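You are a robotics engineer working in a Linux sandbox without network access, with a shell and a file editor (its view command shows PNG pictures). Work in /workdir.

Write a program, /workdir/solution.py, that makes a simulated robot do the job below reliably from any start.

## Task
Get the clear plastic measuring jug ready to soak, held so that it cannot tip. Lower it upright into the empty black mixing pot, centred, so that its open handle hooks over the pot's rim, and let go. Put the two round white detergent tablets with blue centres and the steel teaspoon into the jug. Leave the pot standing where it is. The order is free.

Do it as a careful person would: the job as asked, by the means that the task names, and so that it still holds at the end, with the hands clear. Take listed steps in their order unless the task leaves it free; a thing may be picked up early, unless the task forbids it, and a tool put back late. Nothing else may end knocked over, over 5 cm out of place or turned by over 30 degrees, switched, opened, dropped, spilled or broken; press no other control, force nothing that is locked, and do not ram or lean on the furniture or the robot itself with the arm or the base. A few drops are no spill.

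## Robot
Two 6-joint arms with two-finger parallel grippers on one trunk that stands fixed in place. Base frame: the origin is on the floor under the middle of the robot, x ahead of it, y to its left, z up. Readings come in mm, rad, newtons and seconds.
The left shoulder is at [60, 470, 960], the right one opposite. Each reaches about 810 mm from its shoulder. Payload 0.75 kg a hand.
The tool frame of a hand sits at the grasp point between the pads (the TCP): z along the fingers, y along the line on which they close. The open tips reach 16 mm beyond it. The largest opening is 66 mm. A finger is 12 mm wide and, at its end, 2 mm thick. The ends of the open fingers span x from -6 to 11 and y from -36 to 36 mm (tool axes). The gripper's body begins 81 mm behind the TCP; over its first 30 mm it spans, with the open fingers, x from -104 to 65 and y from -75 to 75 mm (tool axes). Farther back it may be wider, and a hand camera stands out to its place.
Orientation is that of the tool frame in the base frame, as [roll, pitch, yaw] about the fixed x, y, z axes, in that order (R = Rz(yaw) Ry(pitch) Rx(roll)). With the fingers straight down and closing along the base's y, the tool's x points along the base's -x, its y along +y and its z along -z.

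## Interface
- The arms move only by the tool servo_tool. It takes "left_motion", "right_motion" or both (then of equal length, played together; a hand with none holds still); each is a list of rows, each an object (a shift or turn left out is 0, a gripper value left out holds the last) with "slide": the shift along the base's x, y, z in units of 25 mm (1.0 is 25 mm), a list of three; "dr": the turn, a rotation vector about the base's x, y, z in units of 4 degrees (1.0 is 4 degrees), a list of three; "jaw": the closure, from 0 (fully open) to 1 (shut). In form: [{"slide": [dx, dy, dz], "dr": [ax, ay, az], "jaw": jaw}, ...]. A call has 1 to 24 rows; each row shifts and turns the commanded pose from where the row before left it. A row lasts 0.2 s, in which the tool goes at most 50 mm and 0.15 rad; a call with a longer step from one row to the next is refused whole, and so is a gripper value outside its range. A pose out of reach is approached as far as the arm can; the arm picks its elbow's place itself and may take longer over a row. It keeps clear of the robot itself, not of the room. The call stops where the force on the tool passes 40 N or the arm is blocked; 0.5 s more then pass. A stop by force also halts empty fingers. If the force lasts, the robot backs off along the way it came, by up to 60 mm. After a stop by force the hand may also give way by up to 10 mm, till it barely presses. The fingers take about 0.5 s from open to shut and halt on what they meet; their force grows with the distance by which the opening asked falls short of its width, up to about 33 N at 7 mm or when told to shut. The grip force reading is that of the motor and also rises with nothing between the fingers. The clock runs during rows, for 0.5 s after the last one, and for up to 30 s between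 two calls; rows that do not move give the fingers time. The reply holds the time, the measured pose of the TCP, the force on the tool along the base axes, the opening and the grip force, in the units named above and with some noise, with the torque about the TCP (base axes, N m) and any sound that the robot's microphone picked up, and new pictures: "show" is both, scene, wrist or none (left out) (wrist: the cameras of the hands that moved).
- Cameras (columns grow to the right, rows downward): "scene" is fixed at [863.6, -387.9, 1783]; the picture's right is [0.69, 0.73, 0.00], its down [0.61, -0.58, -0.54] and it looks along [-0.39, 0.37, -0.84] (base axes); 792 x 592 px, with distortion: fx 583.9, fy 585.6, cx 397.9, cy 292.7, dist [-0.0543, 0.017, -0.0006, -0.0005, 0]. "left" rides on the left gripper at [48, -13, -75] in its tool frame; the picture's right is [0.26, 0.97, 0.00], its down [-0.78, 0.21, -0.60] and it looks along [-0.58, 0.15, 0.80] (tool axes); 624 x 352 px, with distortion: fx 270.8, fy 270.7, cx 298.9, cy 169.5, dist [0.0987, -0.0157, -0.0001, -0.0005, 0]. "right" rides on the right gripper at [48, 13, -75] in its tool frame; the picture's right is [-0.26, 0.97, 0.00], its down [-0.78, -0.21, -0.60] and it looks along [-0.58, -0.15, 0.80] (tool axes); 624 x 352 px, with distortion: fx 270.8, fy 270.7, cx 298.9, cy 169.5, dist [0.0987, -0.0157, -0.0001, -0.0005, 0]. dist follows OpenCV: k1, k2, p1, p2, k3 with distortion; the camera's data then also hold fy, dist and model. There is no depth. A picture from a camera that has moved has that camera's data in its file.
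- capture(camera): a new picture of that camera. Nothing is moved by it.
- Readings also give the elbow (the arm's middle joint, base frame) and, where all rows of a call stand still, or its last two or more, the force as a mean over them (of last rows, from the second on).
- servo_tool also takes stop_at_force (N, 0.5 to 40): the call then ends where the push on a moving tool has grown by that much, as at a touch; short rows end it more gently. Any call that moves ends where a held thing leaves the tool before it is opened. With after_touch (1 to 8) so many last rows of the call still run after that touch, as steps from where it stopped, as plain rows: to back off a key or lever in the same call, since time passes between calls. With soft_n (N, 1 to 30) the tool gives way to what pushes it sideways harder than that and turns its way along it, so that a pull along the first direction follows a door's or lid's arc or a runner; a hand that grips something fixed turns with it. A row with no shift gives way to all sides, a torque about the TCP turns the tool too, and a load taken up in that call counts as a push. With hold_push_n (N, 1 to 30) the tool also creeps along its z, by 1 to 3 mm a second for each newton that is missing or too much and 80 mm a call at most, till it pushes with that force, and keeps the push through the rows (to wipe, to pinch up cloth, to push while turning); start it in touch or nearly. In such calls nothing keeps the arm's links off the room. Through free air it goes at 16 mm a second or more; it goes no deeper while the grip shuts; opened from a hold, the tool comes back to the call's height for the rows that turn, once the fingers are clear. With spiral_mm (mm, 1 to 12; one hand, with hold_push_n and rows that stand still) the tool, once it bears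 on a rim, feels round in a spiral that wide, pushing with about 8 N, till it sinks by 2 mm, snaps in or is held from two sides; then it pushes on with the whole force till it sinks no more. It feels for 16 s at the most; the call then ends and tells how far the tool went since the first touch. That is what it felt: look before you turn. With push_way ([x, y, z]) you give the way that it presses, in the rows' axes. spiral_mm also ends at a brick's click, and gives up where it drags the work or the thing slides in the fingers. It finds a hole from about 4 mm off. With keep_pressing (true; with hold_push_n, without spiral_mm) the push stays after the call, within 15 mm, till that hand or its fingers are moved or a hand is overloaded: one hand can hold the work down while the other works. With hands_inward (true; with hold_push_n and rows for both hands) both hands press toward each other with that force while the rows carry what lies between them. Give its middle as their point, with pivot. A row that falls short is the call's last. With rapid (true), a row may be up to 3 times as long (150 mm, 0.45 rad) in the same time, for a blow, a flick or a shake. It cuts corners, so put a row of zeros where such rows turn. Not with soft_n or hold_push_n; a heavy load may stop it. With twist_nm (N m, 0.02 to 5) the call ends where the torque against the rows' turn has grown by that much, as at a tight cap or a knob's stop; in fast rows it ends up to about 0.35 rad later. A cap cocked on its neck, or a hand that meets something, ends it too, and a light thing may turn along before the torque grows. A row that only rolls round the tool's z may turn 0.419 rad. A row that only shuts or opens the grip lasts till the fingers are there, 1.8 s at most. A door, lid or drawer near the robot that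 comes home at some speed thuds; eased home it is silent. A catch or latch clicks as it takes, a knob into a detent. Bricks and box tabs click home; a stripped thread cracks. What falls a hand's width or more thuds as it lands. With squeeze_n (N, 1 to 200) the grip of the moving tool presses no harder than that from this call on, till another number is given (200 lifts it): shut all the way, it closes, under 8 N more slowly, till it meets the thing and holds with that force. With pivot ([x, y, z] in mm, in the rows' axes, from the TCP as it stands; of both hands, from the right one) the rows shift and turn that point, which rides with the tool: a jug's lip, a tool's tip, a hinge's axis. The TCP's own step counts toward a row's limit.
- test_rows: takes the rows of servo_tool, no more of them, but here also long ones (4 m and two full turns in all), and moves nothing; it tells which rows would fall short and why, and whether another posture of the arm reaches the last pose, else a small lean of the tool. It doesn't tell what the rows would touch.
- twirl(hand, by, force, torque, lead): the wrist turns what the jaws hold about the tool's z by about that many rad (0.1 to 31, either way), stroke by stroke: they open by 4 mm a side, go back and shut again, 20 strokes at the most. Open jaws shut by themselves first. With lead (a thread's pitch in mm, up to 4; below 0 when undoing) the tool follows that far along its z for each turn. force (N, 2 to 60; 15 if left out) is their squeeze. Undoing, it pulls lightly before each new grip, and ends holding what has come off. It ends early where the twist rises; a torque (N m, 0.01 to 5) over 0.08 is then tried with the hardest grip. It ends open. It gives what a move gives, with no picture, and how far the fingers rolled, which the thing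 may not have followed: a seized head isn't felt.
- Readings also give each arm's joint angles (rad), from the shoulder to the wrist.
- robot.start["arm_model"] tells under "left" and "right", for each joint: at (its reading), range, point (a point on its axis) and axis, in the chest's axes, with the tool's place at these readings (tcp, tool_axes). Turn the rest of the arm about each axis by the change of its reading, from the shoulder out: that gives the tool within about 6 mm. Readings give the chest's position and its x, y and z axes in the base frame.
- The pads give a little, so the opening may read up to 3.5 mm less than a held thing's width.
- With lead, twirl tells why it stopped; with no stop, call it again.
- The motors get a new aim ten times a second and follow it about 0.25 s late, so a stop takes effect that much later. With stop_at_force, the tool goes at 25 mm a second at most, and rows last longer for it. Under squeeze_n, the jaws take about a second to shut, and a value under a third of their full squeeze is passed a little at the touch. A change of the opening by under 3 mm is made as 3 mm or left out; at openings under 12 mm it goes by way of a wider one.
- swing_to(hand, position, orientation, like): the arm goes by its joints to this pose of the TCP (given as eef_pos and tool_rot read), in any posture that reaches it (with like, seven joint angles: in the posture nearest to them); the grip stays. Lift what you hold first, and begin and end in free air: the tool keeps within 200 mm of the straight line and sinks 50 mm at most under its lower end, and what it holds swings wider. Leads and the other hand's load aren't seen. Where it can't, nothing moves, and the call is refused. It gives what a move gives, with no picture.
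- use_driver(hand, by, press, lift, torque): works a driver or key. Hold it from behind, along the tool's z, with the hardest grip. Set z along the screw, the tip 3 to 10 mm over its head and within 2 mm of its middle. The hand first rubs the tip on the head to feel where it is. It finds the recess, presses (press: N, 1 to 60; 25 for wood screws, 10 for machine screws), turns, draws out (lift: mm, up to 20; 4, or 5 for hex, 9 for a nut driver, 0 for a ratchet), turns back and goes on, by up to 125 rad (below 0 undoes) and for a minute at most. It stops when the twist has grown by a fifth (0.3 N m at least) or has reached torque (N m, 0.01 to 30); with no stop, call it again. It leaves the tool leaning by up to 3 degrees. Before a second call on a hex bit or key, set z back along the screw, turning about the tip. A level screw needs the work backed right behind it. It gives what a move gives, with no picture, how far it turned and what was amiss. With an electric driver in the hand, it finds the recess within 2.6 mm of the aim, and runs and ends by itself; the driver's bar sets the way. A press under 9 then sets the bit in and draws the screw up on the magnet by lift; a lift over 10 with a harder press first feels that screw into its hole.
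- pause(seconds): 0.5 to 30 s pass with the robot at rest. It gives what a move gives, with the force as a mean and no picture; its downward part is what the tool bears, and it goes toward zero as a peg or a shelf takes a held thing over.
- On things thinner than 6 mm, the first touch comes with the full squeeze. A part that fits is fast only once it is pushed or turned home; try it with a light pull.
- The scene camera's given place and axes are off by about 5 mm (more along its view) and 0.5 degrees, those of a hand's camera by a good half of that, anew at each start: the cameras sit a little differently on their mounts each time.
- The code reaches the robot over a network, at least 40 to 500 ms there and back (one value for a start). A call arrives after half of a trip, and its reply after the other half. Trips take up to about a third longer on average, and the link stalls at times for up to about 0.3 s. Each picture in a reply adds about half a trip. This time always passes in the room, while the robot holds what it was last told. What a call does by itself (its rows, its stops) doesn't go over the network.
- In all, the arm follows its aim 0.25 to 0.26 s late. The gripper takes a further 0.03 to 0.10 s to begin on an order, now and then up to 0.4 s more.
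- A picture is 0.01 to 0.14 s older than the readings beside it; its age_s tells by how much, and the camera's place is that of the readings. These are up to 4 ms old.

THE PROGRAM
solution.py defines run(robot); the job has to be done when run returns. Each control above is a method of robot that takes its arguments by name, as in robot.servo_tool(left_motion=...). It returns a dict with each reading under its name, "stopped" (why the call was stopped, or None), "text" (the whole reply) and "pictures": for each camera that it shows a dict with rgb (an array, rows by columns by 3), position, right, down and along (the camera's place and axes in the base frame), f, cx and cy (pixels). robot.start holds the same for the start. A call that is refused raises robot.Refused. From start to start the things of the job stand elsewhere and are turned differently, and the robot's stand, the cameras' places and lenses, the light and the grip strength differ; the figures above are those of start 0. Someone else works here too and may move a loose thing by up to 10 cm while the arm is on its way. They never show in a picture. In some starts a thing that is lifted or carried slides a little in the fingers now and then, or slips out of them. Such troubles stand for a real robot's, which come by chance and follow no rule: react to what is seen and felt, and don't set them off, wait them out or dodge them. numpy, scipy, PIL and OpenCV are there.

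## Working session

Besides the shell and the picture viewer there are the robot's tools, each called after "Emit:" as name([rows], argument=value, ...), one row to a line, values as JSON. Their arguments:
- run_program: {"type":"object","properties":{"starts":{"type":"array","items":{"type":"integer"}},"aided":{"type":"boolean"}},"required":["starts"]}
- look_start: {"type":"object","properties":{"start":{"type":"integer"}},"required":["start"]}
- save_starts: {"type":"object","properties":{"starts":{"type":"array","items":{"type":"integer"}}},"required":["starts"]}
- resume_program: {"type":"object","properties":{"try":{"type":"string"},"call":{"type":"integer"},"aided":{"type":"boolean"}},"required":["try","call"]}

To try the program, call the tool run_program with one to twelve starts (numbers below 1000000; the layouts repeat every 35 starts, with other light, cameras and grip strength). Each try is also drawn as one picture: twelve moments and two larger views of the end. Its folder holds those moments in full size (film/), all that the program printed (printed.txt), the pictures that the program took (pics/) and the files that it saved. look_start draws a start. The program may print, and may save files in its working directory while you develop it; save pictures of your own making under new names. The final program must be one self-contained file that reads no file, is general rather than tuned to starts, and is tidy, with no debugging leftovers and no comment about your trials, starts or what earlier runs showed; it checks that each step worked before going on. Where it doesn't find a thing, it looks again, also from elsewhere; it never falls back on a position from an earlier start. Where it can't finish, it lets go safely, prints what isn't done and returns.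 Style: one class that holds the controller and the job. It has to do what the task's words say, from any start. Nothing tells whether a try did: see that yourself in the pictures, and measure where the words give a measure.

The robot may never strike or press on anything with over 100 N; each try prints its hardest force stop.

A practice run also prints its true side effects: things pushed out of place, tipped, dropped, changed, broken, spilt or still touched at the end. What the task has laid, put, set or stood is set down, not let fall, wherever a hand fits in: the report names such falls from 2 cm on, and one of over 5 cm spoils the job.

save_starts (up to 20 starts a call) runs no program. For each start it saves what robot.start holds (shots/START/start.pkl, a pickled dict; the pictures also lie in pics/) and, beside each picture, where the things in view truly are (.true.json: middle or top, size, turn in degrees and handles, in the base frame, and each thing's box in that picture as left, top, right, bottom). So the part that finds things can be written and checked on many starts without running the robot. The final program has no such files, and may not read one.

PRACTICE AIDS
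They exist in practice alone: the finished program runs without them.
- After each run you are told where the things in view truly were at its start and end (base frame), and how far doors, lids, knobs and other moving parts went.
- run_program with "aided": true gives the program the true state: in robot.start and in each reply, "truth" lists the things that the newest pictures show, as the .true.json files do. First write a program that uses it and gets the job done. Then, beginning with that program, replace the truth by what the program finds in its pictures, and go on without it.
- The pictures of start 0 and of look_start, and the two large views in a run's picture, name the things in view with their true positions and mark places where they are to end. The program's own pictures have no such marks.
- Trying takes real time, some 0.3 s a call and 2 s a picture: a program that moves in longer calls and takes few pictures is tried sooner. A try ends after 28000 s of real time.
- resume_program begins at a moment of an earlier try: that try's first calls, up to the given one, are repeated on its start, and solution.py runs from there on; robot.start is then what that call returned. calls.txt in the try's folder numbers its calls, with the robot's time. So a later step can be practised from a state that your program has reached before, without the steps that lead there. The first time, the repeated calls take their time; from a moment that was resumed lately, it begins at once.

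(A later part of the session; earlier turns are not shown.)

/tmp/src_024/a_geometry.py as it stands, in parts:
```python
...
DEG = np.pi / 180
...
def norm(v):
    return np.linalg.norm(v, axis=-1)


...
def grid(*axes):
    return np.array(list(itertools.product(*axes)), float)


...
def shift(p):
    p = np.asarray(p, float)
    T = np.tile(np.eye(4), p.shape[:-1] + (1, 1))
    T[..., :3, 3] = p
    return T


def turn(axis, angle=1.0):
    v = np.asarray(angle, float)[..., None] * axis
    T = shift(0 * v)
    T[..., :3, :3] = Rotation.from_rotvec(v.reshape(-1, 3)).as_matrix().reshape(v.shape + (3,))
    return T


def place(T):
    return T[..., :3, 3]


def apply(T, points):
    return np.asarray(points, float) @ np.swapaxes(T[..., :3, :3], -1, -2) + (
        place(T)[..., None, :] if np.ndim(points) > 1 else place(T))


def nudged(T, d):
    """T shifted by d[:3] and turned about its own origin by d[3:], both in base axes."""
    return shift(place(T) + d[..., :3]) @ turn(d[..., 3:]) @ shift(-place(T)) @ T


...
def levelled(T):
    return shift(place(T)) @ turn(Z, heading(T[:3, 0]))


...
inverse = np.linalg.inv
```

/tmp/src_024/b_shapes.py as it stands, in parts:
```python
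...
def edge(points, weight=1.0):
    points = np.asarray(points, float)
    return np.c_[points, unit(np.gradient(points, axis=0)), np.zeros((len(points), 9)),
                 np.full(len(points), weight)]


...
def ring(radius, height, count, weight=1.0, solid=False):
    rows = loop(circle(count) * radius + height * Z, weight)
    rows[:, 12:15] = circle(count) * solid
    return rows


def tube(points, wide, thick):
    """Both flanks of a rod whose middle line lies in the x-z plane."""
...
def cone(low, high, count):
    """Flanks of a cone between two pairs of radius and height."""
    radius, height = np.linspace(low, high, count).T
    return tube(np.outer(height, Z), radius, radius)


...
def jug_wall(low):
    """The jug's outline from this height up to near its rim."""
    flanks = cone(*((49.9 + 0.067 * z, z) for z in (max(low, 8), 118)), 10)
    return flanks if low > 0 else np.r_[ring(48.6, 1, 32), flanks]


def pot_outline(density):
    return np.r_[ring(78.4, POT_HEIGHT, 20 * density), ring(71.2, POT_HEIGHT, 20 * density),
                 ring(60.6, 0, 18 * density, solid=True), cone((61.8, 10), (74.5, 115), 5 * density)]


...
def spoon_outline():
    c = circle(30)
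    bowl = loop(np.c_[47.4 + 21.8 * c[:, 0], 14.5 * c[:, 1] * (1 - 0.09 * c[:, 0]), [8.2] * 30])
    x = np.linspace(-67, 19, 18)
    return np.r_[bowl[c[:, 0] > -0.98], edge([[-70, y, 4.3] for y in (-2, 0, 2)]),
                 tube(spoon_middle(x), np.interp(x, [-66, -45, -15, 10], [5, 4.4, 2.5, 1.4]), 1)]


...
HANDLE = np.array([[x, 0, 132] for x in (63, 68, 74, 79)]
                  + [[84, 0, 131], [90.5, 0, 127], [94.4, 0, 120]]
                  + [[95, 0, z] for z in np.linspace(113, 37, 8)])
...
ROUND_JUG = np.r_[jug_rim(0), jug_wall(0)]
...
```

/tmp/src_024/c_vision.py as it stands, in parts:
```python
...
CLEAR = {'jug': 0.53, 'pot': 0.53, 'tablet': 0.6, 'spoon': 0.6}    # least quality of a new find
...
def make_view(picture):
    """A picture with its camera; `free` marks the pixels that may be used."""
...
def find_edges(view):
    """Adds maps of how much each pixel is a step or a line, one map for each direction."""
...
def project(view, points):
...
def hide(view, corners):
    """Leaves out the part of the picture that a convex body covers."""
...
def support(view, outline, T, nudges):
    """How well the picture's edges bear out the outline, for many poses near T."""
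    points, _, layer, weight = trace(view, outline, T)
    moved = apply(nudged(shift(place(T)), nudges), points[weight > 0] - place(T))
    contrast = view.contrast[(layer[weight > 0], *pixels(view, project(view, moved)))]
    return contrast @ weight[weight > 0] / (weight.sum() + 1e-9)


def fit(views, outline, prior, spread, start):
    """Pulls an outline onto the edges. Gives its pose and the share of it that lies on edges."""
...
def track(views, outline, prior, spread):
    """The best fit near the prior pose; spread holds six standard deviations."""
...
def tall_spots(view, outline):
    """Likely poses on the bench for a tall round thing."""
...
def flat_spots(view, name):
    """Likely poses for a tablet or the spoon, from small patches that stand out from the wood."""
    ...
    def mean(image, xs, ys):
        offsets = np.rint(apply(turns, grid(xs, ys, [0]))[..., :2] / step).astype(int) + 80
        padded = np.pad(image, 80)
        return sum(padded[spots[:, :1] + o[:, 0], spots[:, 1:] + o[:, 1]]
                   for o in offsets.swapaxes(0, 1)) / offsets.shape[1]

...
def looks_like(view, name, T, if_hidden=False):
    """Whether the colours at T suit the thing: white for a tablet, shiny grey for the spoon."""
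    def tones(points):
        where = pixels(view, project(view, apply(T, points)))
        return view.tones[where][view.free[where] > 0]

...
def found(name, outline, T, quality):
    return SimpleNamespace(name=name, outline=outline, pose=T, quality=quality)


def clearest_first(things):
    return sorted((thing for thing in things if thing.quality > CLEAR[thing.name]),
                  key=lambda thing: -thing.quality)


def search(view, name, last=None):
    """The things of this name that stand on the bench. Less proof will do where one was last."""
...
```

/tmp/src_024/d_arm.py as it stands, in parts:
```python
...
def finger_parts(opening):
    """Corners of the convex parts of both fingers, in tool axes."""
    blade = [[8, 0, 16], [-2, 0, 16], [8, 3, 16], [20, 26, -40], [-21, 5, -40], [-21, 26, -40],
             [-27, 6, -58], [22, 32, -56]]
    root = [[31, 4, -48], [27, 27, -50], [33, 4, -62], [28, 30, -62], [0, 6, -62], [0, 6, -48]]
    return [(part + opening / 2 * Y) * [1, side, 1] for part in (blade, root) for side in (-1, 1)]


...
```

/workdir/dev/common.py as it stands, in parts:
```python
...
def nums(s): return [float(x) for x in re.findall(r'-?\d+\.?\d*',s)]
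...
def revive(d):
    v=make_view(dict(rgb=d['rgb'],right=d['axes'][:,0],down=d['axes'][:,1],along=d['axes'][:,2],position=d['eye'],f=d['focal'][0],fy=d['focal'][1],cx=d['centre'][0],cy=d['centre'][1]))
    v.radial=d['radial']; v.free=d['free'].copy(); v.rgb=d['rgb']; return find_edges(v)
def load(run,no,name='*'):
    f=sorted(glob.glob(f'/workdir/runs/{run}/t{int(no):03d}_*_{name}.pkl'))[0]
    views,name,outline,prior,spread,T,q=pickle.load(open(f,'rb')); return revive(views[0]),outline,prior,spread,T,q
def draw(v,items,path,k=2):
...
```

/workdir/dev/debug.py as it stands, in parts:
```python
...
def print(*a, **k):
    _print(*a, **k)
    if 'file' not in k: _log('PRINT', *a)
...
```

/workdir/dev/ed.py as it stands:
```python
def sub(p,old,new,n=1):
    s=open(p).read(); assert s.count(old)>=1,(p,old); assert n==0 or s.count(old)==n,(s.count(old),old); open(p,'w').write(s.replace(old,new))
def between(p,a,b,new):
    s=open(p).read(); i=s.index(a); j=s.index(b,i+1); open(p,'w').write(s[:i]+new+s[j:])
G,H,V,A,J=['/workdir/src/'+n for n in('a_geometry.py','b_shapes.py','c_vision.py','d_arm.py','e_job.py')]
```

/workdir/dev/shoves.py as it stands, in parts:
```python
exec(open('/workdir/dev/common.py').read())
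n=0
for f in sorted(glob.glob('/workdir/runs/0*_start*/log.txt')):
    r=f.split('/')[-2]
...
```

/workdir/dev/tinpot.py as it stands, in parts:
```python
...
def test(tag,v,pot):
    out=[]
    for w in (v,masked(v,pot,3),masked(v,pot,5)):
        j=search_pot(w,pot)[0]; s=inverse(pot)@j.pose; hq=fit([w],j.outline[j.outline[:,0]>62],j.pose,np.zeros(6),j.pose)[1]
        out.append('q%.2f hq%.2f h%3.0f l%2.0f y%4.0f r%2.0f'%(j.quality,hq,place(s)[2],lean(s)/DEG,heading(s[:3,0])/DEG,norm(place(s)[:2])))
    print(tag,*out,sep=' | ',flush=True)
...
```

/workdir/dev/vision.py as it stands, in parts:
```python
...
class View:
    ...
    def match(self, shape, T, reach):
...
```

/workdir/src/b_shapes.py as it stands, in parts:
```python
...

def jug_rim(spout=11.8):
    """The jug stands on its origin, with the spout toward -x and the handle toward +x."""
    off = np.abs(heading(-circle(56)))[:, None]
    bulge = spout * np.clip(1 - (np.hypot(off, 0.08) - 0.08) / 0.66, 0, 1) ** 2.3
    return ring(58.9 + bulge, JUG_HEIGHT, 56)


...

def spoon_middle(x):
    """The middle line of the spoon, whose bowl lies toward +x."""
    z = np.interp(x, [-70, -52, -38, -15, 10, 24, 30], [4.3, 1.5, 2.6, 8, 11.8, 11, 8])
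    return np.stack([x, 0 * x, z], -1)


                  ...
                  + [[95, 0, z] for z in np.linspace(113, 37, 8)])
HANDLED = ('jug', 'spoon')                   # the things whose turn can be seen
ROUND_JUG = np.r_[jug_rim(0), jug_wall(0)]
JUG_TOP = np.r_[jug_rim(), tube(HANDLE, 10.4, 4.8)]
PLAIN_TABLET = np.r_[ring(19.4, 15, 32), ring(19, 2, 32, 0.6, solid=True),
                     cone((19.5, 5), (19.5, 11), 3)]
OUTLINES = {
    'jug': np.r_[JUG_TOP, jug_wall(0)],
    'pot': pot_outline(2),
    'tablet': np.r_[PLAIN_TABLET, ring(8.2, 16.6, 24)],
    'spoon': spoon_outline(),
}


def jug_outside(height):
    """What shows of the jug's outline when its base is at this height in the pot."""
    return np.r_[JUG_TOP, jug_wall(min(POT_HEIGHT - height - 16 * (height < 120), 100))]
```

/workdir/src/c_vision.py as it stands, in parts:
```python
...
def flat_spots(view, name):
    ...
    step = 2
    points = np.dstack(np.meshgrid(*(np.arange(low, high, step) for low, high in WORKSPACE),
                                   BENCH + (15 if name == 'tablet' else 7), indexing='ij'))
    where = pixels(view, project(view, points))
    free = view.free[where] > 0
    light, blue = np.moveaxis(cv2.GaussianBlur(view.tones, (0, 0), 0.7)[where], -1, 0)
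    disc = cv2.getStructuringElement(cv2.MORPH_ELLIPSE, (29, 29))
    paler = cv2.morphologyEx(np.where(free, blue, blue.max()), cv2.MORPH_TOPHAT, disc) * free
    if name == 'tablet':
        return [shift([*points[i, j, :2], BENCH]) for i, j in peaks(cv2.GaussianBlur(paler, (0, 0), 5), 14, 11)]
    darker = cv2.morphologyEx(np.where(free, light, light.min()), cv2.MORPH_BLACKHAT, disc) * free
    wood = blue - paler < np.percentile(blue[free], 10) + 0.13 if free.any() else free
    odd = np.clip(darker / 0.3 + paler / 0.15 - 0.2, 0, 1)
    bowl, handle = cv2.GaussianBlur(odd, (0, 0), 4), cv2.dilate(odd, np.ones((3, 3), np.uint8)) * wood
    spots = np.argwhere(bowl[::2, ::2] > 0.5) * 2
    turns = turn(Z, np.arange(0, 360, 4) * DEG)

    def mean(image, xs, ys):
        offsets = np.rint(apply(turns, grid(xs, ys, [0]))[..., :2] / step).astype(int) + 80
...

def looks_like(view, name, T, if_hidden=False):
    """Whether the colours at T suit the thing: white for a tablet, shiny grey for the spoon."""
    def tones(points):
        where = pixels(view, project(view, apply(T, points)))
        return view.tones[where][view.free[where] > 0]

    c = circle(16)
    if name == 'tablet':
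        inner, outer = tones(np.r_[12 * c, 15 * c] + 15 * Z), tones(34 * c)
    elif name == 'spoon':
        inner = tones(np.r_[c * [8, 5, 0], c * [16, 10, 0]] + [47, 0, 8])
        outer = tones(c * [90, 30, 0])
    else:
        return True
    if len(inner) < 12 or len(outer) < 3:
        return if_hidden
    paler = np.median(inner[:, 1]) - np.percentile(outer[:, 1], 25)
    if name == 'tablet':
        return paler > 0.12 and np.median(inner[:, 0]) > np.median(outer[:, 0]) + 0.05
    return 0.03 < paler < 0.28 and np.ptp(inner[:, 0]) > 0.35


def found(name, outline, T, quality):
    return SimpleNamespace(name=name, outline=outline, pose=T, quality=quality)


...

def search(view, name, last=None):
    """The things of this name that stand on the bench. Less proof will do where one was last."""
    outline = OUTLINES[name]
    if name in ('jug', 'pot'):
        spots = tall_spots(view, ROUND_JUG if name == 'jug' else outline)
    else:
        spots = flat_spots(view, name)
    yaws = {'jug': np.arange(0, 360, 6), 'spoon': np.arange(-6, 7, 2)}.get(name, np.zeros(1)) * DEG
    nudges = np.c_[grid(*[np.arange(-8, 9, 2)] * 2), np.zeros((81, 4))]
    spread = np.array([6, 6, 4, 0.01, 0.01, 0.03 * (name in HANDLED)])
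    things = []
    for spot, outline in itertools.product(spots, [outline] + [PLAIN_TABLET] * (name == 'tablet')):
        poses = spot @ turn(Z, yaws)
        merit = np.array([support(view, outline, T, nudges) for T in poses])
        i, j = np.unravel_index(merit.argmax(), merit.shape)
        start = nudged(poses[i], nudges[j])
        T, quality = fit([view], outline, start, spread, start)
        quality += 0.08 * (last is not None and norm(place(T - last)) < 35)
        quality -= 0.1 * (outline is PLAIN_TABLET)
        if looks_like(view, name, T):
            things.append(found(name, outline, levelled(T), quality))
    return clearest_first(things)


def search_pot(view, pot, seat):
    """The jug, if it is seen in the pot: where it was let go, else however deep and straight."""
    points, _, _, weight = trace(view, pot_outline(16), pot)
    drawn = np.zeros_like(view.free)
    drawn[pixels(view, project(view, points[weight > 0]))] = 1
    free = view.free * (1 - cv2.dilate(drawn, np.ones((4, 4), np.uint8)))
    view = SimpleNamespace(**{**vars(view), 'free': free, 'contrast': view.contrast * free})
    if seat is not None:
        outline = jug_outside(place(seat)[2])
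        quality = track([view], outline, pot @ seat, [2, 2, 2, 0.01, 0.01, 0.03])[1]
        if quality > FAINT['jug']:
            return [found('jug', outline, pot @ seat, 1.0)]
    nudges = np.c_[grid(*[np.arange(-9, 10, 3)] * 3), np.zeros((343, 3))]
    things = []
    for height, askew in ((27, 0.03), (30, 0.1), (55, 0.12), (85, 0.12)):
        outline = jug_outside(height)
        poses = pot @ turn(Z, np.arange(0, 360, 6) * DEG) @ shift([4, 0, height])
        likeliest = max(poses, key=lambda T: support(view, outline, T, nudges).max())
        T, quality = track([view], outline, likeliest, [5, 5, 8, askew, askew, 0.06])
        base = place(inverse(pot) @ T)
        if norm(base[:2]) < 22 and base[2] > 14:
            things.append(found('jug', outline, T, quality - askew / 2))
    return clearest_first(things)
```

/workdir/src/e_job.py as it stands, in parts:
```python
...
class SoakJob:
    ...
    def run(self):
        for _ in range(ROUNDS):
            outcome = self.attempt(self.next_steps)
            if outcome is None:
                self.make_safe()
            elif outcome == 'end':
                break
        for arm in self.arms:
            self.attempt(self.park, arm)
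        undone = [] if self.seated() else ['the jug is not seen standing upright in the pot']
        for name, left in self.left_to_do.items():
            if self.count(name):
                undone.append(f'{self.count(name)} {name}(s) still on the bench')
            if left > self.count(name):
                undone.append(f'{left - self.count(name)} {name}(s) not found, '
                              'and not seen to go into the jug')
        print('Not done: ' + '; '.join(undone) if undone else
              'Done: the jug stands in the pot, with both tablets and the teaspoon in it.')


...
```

```bash
cd /workdir && cat > dev/surveys.py <<'EOF'
"""dataset of survey views with truth -> /tmp/surveys.pkl"""
exec(open('/workdir/dev/common.py').read())
D=[]
for f in sorted(glob.glob('/workdir/runs/0*_start*/log.txt')):
    r=f.split('/')[-2]
    if r[:3]<'019' or r[:3]=='022': continue
    pics=[p for p in sorted(glob.glob(f[:-7]+'pics/*.png'),key=lambda p:int(p.split('/')[-1].split('_')[0])) if '/000_' not in p]
    L=open(f).read().split('\n'); k=-1; depth=None; seen=set()
    for i,l in enumerate(L):
        m=re.match(r' *\S+ c\d+ *?( *)> (\w+)',l)
        if not m: continue
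        d=l.index('>')
        if depth is not None and d<=depth: depth=None
        if m[2]=='survey': depth=d
        if m[2]=='look':
            k+=1
            if depth is None or k>=len(pics): continue
            t=next((x for x in L[i+1:i+3] if 'TRUTH' in x),'')
            things=[(n,np.array(nums(c)),float(y),int(tl)) for n,c,y,tl in re.findall(r"(jug|pot|tablet|spoon) (\[[^]]*\]) yaw (\S+) \{'tilt': (\d+)",t)]
            key=(pics[k].split('_')[-1],str([(n,c.tolist()) for n,c,y,tl in things if n in('tablet','spoon') and 860<c[2]<885]),json.load(open(pics[k][:-3]+'json'))['position'][0]//30)
            if key in seen: continue
            seen.add(key); D.append((pics[k],things))
pickle.dump(D,open('/tmp/surveys.pkl','wb'))
print(len(D),sum('scene' in p for p,t in D))
for name,test in(('standing',lambda n,c,tl:n=='tablet' and 876<c[2]<884),('flipped',lambda n,c,tl:n=='tablet' and tl>170 and 860<c[2]<872),('upturned',lambda n,c,tl:n=='spoon' and tl>100 and 860<c[2]<872)):
    S_=[p for p,t in D if any(test(n,c,tl) for n,c,y,tl in t)]; print(name,len(S_),sum('scene' in p for p in S_))
EOF
python3 dev/surveys.py
python3 - <<'EOF'
exec(open('/workdir/dev/common.py').read())
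D=pickle.load(open('/tmp/surveys.pkl','rb')); out=[]
for p,t in D:
    for n,c,y,tl in t:
        if 'scene' in p and ((n=='tablet' and 876<c[2]<884) or (n=='spoon' and tl>100 and 860<c[2]<872)):
            j=json.load(open(p[:-3]+'json')); im=cv2.imread(p); j['rgb']=im[...,::-1]; v=make_view(j); u,w=project(v,c).astype(int)
            h=55 if n=='spoon' else 30; q=np.pad(im,((99,99),(99,99),(0,0)))[w+99-h:w+99+h,u+99-h:u+99+h]
            q=cv2.resize(q,(200,200),interpolation=cv2.INTER_CUBIC); cv2.putText(q,f"{p.split('/')[-3][1:3]}_{p.split('/')[-3][9:]} {p.split('/')[-1][:3]} t{tl}",(2,12),0,.45,(0,255,255)); out.append(q)
while len(out)%7: out.append(0*out[0])
cv2.imwrite('/tmp/o.png',np.vstack([np.hstack(out[i:i+7]) for i in range(0,len(out),7)]))
EOF
```

```text
394 229
standing 47 23
flipped 34 11
upturned 30 12
```

View /tmp/o.png

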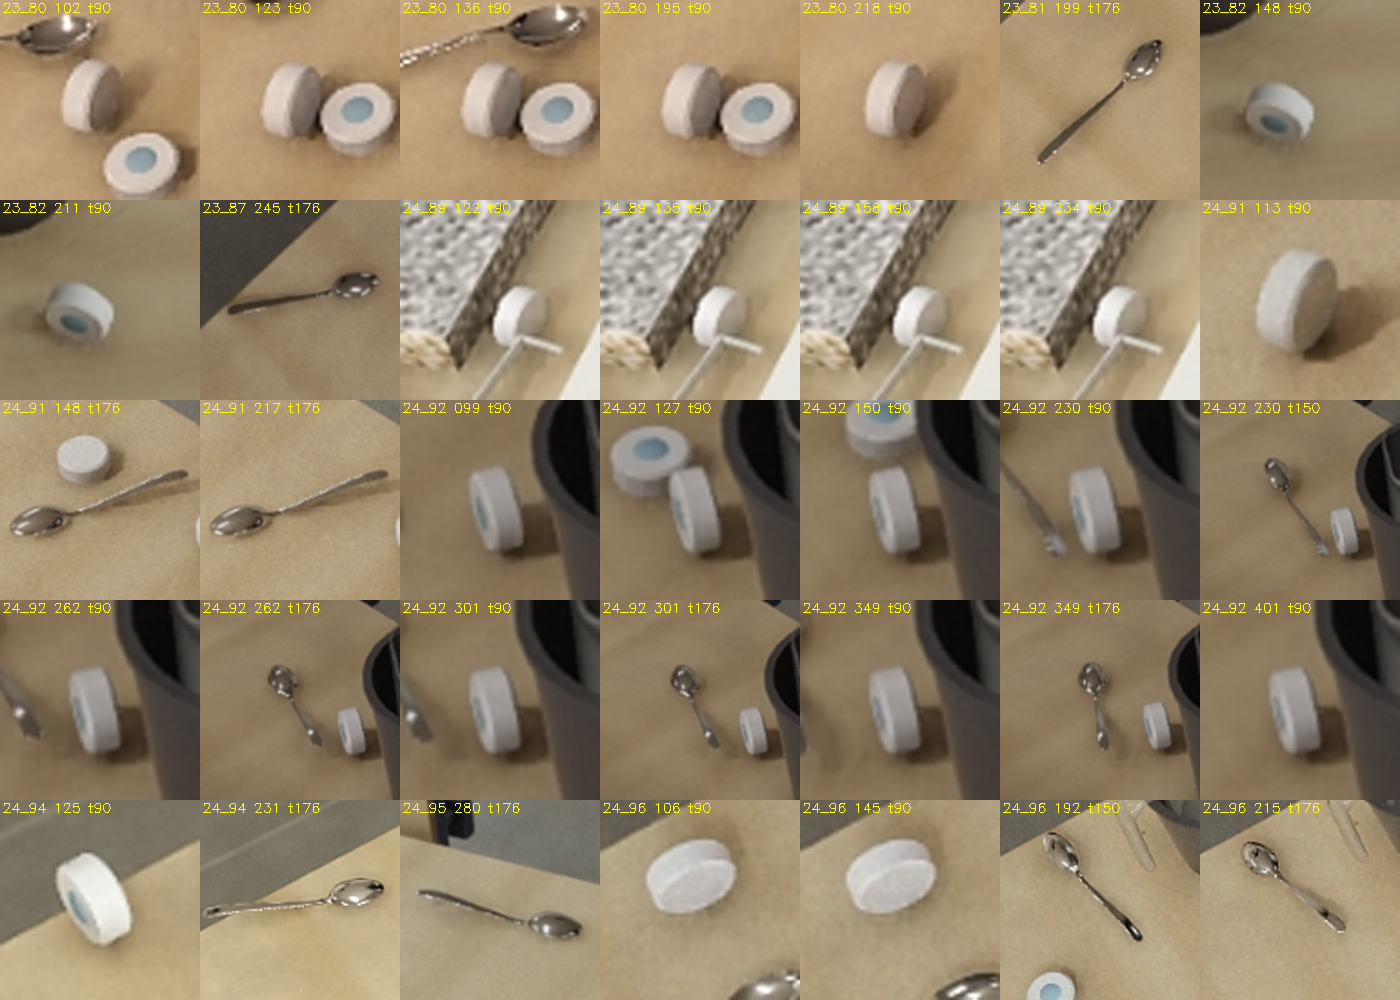

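```bash
cd /workdir && python3 - <<'EOF'
import sys; sys.path.insert(0,'dev')
from ed import *
sub(H,'''def jug_rim(spout=11.8):''','''def moved(outline, T):
    turned = (outline[:, :15].reshape(-1, 3) @ T[:3, :3].T).reshape(-1, 15)
    return np.c_[turned[:, :3] + place(T), turned[:, 3:], outline[:, 15]]


def jug_rim(spout=11.8):''')
sub(H,'''def spoon_middle(x):''','''def standing_tablet():
    """A tablet on its edge. A rim of it shows if its face or the side there is turned to us."""
    by_side = np.r_[ring(19.3, -6.5, 24, solid=True), ring(19.3, 6.5, 24, solid=True)]
    by_face = by_side.copy()
    by_face[:, 12:15] = np.sign(by_face[:, 2:3]) * Z
    return moved(np.r_[by_side, by_face, cone((19.5, -4), (19.5, 4), 3)],
                 shift(19.5 * Z) @ turn(X, np.pi / 2))


def spoon_middle(x):''')
s=open(H).read()
a=s.index("HANDLED = "); b=s.index("def jug_outside")
s=s[:a]+'''ROUND_JUG = np.r_[jug_rim(0), jug_wall(0)]
JUG_TOP = np.r_[jug_rim(), tube(HANDLE, 10.4, 4.8)]
WHOLE_JUG = np.r_[JUG_TOP, jug_wall(0)]
PLAIN_TABLET = np.r_[ring(19.4, 15, 32), ring(19, 2, 32, 0.6, solid=True),
                     cone((19.5, 5), (19.5, 11), 3)]
UPTURNED_SPOON = moved(spoon_outline(), shift(13.5 * Z) @ turn(Y, 4 * DEG) @ turn(X, np.pi))

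# How each thing lies, at first and then after a fall: its outline, the turns in degrees at
# which to try that, and how much more proof is asked for it.
LIES = {
    'pot': [(pot_outline(2), [0], 0)],
    'jug': [(WHOLE_JUG, range(0, 360, 6), 0)],
    'tablet': [(np.r_[PLAIN_TABLET, ring(8.2, 16.6, 24)], [0], 0), (PLAIN_TABLET, [0], 0.1),
               (standing_tablet(), range(0, 180, 10), 0.1)],
    'spoon': [(spoon_outline(), range(-6, 7, 2), 0), (UPTURNED_SPOON, range(-6, 7, 2), 0)],
}


'''+s[b:]
open(H,'w').write(s)
sub(V,'''def looks_like(view, name, T, if_hidden=False):''','''def looks_like(view, thing, T, if_hidden=False):''')
sub(V,'''    if name == 'tablet':
        inner, outer = tones(np.r_[12 * c, 15 * c] + 15 * Z), tones(34 * c)
    elif name == 'spoon':''','''    if thing.name == 'tablet':
        rims = thing.outline[:64, :3]
        inner, outer = tones(0.7 * rims + 0.3 * rims.mean(0)), tones(34 * c)
    elif thing.name == 'spoon':''')
sub(V,'''    if name == 'tablet':
        return paler > 0.12''','''    if thing.name == 'tablet':
        return paler > 0.12''')
sub(V,'''def found(name, outline, T, quality):
    return SimpleNamespace(name=name, outline=outline, pose=T, quality=quality)''','''def found(name, outline, T, quality, shows_turn=True):
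    return SimpleNamespace(name=name, outline=outline, pose=T, quality=quality, shows_turn=shows_turn)''')
s=open(V).read()
a=s.index("def search(view"); b=s.index("def search_pot")
s=s[:a]+'''def search(view, name, fallen=False, last=None):
    """The things of this name that are on the bench. Less proof will do where one was last."""
    lies = LIES[name] if fallen else LIES[name][:1]
    if name in ('jug', 'pot'):
        spots = tall_spots(view, ROUND_JUG if name == 'jug' else lies[0][0])
    else:
        spots = flat_spots(view, name)
    nudges = np.c_[grid(*[np.arange(-8, 9, 2)] * 2), np.zeros((81, 4))]
    things = []
    for spot, (outline, turns, doubt) in itertools.product(spots, lies):
        poses = spot @ turn(Z, np.array(turns) * DEG)
        merit = np.array([support(view, outline, T, nudges) for T in poses])
        i, j = np.unravel_index(merit.argmax(), merit.shape)
        start = nudged(poses[i], nudges[j])
        spread = np.array([6, 6, 4, 0.01, 0.01, 0.03 * (len(turns) > 1)])
        T, quality = fit([view], outline, start, spread, start)
        quality += 0.08 * (last is not None and norm(place(T - last)) < 35) - doubt
        thing = found(name, outline, levelled(T), quality, len(turns) > 1)
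        if looks_like(view, thing, T):
            things.append(thing)
    return clearest_first(things)


'''+s[b:]
open(V,'w').write(s)
EOF
cat > dev/tsurvey.py <<'EOF'
"""search on saved survey views. usage: tsurvey.py name mode(odd|all) [part of 2]"""
exec(open('/workdir/dev/common.py').read())
D=pickle.load(open('/tmp/surveys.pkl','rb')); name=sys.argv[1]
def view(p):
    j=json.load(open(p[:-3]+'json')); j['rgb']=cv2.imread(p)[...,::-1].copy(); v=make_view(j); side=p.split('_')[-1][:-4]
    if side!='scene':
        s=1 if side=='right' else -1; M=shift([48,13*s,-75]); M[:3,:3]=np.array([[-.26*s,.97,0],[-.78,-.21*s,-.6],[-.58,-.15*s,.8]]).T
        C=shift(v.eye); C[:3,:3]=v.axes
        for part in finger_parts(66): hide(v,apply(C@inverse(M),part))
    return find_edges(v)
def state(n,c,tl): return 2 if n=='tablet' and c[2]>875 else int(tl>100)
CLEAR[name]=0.4
if __name__=='__main__':
  for k,(p,t) in enumerate(D):
    ts=[(c,state(n,c,tl)) for n,c,y,tl in t if n==name and 860<c[2]<884 and c[0]<830]
    if sys.argv[2]=='odd' and not any(s for c,s in ts): continue
    if len(sys.argv)>3 and k%2!=int(sys.argv[3]): continue
    v=view(p); res=search(v,name,True); out=''; used=set()
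    lie=lambda th:next(i for i,l in enumerate(LIES[name]) if l[0] is th.outline)
    for c,s in ts:
        if sys.argv[2]=='odd' and not s: used|={id(th) for th in res if norm(place(th.pose)[:2]-c[:2])<45}; continue
        u,w=project(v,c); hidden=not(0<u<v.free.shape[1] and 0<w<v.free.shape[0]) or not v.free[int(w),int(u)]
        near=[th for th in res if norm(place(th.pose)[:2]-c[:2])<(30 if 'scene' in p else 45)]; used|=set(map(id,near))
        q=[max([th.quality for th in near if lie(th)==i],default=0) for i in range(len(LIES[name]))]
        out+=f" | s{s} "+' '.join(f'{x:.2f}' for x in q)+(' hidden' if hidden else ' MISS' if max(q)<0.6 else ' WRONG' if np.argmax(q)!=s else '')
    false=[(round(th.quality,2),lie(th),place(th.pose)[:2].astype(int).tolist()) for th in res if id(th) not in used and th.quality>0.54]
    print(p.split('/')[-3][1:3]+'_'+p.split('/')[-3][9:],p.split('/')[-1][:6],out,*(['FALSE',false[:2]] if false else []),flush=True)
EOF
(OMP_NUM_THREADS=1 python3 dev/tsurvey.py tablet odd > /tmp/f0.txt 2>&1 &  OMP_NUM_THREADS=1 python3 dev/tsurvey.py spoon odd > /tmp/f1.txt 2>&1; wait); cat /tmp/f0.txt /tmp/f1.txt
```

```text
23_80 102_sc  | s2 0.43 0.00 0.00 MISS
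23_80 123_sc  | s2 0.00 0.65 0.49 WRONG
23_80 136_sc  | s2 0.76 0.65 0.47 WRONG
23_80 195_sc  | s2 0.00 0.65 0.50 WRONG
23_80 218_sc  | s1 0.49 0.64 0.43 | s2 0.00 0.00 0.00 MISS
23_80 222_le  | s1 0.00 0.00 0.00 MISS | s2 0.00 0.00 0.00 MISS
23_80 226_ri  | s1 0.50 0.65 0.54 | s2 0.00 0.00 0.42 MISS
23_80 231_le  | s1 0.00 0.00 0.00 MISS | s2 0.00 0.00 0.00 MISS
23_80 235_ri  | s1 0.50 0.65 0.55 | s2 0.00 0.00 0.00 MISS
23_80 240_le  | s1 0.00 0.00 0.00 hidden | s2 0.00 0.00 0.00 hidden
23_80 244_ri  | s1 0.00 0.00 0.54 hidden | s2 0.00 0.00 0.00 MISS
23_81 149_sc  | s1 0.00 0.00 0.00 MISS
23_81 199_sc  | s1 0.00 0.00 0.00 MISS
23_81 257_sc  | s1 0.00 0.00 0.00 MISS
23_81 306_sc  | s1 0.00 0.00 0.00 MISS
23_81 310_le  | s1 0.00 0.00 0.00 hidden
23_81 314_ri  | s1 0.00 0.00 0.00 hidden
23_81 318_le  | s1 0.00 0.00 0.42 MISS
23_81 323_ri  | s1 0.00 0.00 0.00 hidden
23_81 327_le  | s1 0.00 0.00 0.00 hidden
23_81 331_ri  | s1 0.00 0.00 0.00 MISS
23_82 148_sc  | s2 0.58 0.00 0.57 MISS
23_82 211_sc  | s2 0.58 0.00 0.58 MISS FALSE [(np.float64(0.59), 2, [568, -215])]
23_82 255_le  | s2 0.00 0.00 0.00 MISS
23_82 259_ri  | s2 0.00 0.00 0.00 hidden
23_82 263_le  | s2 0.00 0.00 0.00 hidden
23_82 268_ri  | s2 0.00 0.00 0.00 MISS
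23_82 272_le  | s2 0.00 0.64 0.00 WRONG
23_82 276_ri  | s2 0.00 0.00 0.00 hidden
23_86 148_sc  | s1 0.00 0.00 0.00 MISS
23_86 206_le  | s1 0.00 0.45 0.00 MISS
23_86 210_ri  | s1 0.53 0.71 0.53
23_86 215_le  | s1 0.00 0.00 0.00 MISS
23_86 219_ri  | s1 0.52 0.69 0.00
23_86 224_le  | s1 0.00 0.00 0.00 hidden
23_86 281_sc  | s1 0.00 0.00 0.00 MISS
23_86 285_le  | s1 0.46 0.59 0.50 MISS
23_86 289_ri  | s1 0.53 0.70 0.50
23_86 293_le  | s1 0.00 0.00 0.00 MISS
23_86 298_ri  | s1 0.53 0.71 0.41
23_86 302_le  | s1 0.00 0.00 0.00 hidden
23_86 306_ri  | s1 0.00 0.00 0.00 hidden
23_87 117_sc  | s1 0.51 0.67 0.43
23_87 140_sc  | s1 0.53 0.70 0.41
24_91 113_sc  | s2 0.00 0.00 0.45 MISS
24_91 148_sc  | s1 0.52 0.68 0.53
24_92 099_sc  | s2 0.00 0.00 0.51 MISS
24_92 127_sc  | s2 0.00 0.00 0.00 MISS
24_92 150_sc  | s2 0.00 0.00 0.50 MISS
24_92 230_sc  | s2 0.00 0.00 0.49 MISS
24_92 262_sc  | s2 0.00 0.00 0.49 MISS
24_92 301_sc  | s2 0.00 0.00 0.49 MISS
24_92 349_sc  | s2 0.00 0.00 0.50 MISS
24_92 401_sc  | s2 0.00 0.00 0.50 MISS
24_92 405_le  | s2 0.00 0.00 0.00 hidden
24_92 409_ri  | s2 0.00 0.00 0.00 MISS
24_92 413_le  | s2 0.00 0.00 0.00 MISS
24_92 418_ri  | s2 0.00 0.00 0.00 MISS
24_92 422_le  | s2 0.00 0.00 0.00 MISS
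24_92 426_ri  | s2 0.00 0.00 0.44 MISS
24_94 100_sc  | s1 0.53 0.70 0.49
24_94 125_sc  | s2 0.00 0.00 0.50 MISS
24_96 106_sc  | s2 0.49 0.62 0.55 WRONG
24_96 145_sc  | s2 0.50 0.62 0.56 WRONG
23_81 199_sc  | s1 0.66 0.76
23_87 245_sc  | s1 0.65 0.71
24_91 148_sc  | s1 0.65 0.70
24_91 217_sc  | s1 0.63 0.70
24_92 230_sc  | s1 0.61 0.64
24_92 262_sc  | s1 0.64 0.73
24_92 301_sc  | s1 0.62 0.74
24_92 349_sc  | s1 0.64 0.70 FALSE [(np.float64(0.57), 0, [590, -373]), (np.float64(0.57), 1, [596, -373])]
24_94 231_sc  | s1 0.58 0.66
24_94 235_le  | s1 0.00 0.00 hidden
24_94 239_ri  | s1 0.00 0.00 MISS
24_94 244_le  | s1 0.00 0.00 MISS
24_94 248_ri  | s1 0.00 0.00 hidden
24_94 252_le  | s1 0.00 0.00 hidden
24_94 257_ri  | s1 0.00 0.00 MISS
24_95 280_sc  | s1 0.59 0.73
24_95 284_le  | s1 0.00 0.00 hidden FALSE [(np.float64(0.59), 1, [754, 142]), (np.float64(0.56), 1, [766, 154])]
24_95 288_ri  | s1 0.70 0.69 WRONG
24_95 292_le  | s1 0.00 0.00 MISS
24_95 297_ri  | s1 0.00 0.00 hidden FALSE [(np.float64(0.54), 1, [400, -175])]
24_95 301_le  | s1 0.00 0.00 MISS
24_95 305_ri  | s1 0.69 0.70
24_96 192_sc  | s1 0.57 0.59 MISS
24_96 215_sc  | s1 0.56 0.64
24_96 219_le  | s1 0.00 0.00 hidden
24_96 223_ri  | s1 0.69 0.62 WRONG FALSE [(np.float64(0.59), 1, [335, 232])]
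24_96 228_le  | s1 0.00 0.00 MISS
24_96 232_ri  | s1 0.00 0.00 hidden
24_96 236_le  | s1 0.00 0.00 hidden
24_96 241_ri  | s1 0.00 0.00 hidden FALSE [(np.float64(0.58), 1, [777, -89])]
```

```bash
cd /workdir && cat > /tmp/ts.py <<'EOF'
import sys; sys.argv=['x','tablet']
exec(open('/workdir/dev/tsurvey.py').read().split("if __name__")[0])
out=[]; o=LIES['tablet'][2][0]
for p,t in D:
    tag=p.split('/')[-3][1:3]+'_'+p.split('/')[-3][9:]+' '+p.split('/')[-1][:6]
    if not any(x in tag for x in '80 102,80 218,80 226,80 235,80 222,82 148,82 255,82 268,82 272,91 113,92 099,92 409,92 413,92 418,92 426,94 125,96 106,92 422'.split(',')): continue
    c=next(c for n,c,y,tl in t if n=='tablet' and c[2]>875 and c[2]<884); v=view(p)
    spots=flat_spots(v,'tablet'); ds=[norm(place(s)[:2]-c[:2]) for s in spots]; k=int(np.argmin(ds))
    s=8 if 'sc' in tag else 20
    T,q=max((track([v],o,shift([*c[:2],860])@turn(Z,a*DEG),[s,s,4,.01,.01,.3]) for a in range(0,180,45)),key=lambda r:r[1])
    ok=looks_like(v,found('tablet',o,T,q),T)
    draw(v,[(o,T,(0,255,0))],'/tmp/a.png',4); im=cv2.imread('/tmp/a.png'); u,w=(4*project(v,place(T)+20*Z)).astype(int); h=130
    im=np.pad(im,((999,999),(999,999),(0,0)))[w+999-h:w+999+h,u+999-h:u+999+h].copy()
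    cv2.putText(im,f'{tag} q{q:.2f} {ok}',(2,12),0,.45,(0,255,255)); cv2.putText(im,f'spot{k} {ds[k]:.0f} fit {norm(place(T)[:2]-c[:2]):.0f}',(2,28),0,.45,(0,255,255)); out.append(im)
while len(out)%6: out.append(0*out[0])
cv2.imwrite('/tmp/o.png',np.vstack([np.hstack(out[i:i+6]) for i in range(0,len(out),6)]))
EOF
python3 /tmp/ts.py
```

```text
Traceback (most recent call last):
  File "/tmp/ts.py", line 12, in <module>
    draw(v,[(o,T,(0,255,0))],'/tmp/a.png',4); im=cv2.imread('/tmp/a.png'); u,w=(4*project(v,place(T)+20*Z)).astype(int); h=130
    ~~~~^^^^^^^^^^^^^^^^^^^^^^^^^^^^^^^^^^^^
  File "<string>", line 17, in draw
AttributeError: 'types.SimpleNamespace' object has no attribute 'rgb'
```

View /tmp/o.png

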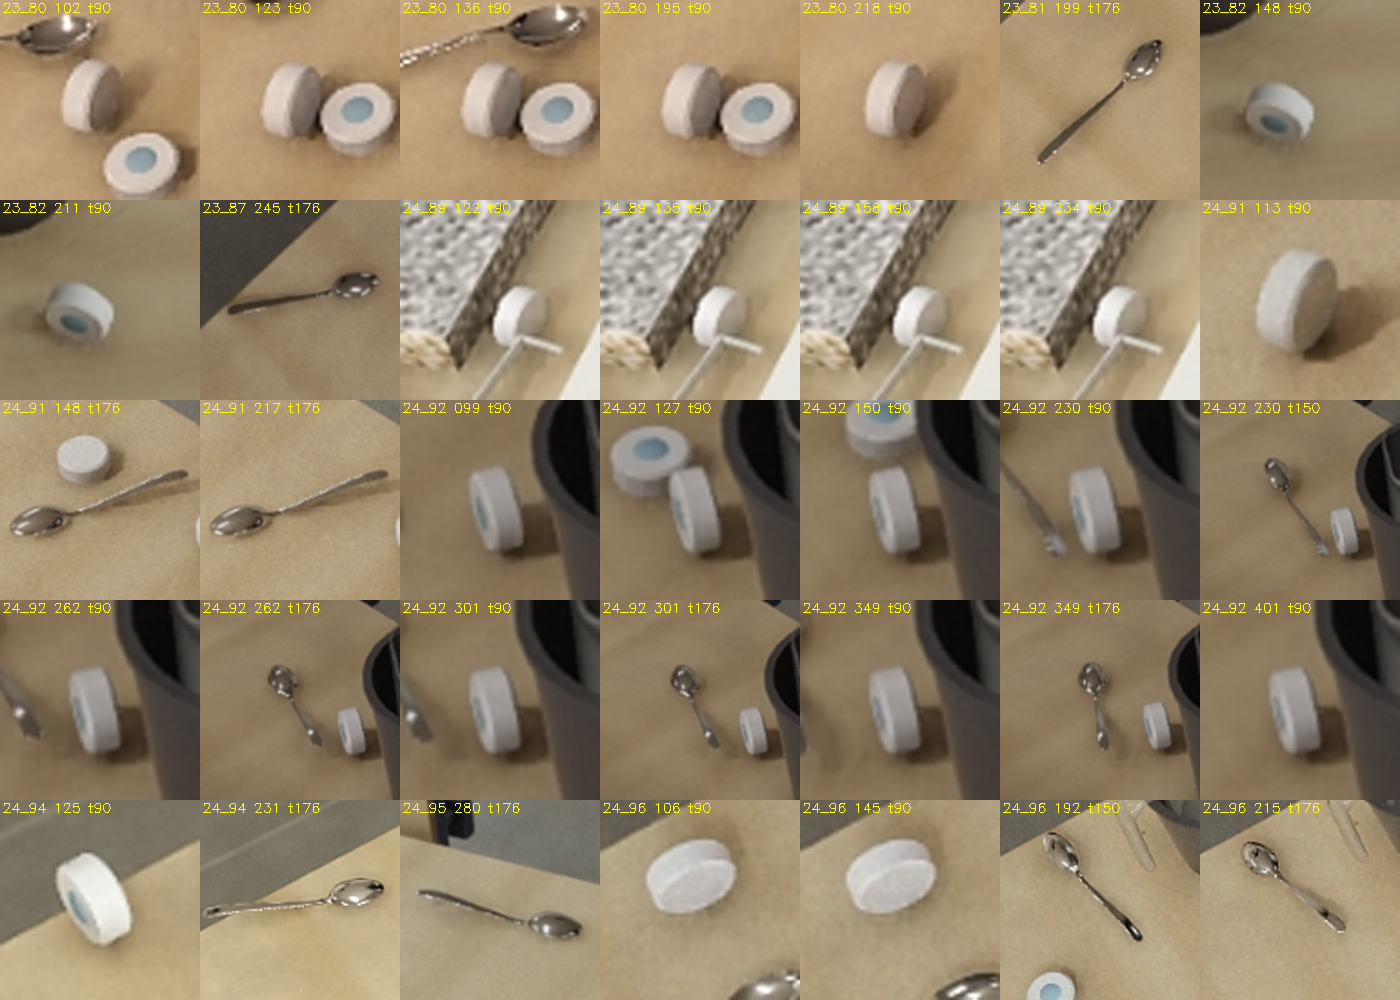

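```bash
cd /workdir && sed -i "s/v=make_view(j); side=/v=make_view(j); v.rgb=j['rgb']; side=/" dev/tsurvey.py && rm /tmp/o.png && python3 /tmp/ts.py
```

```text
(no output)
```

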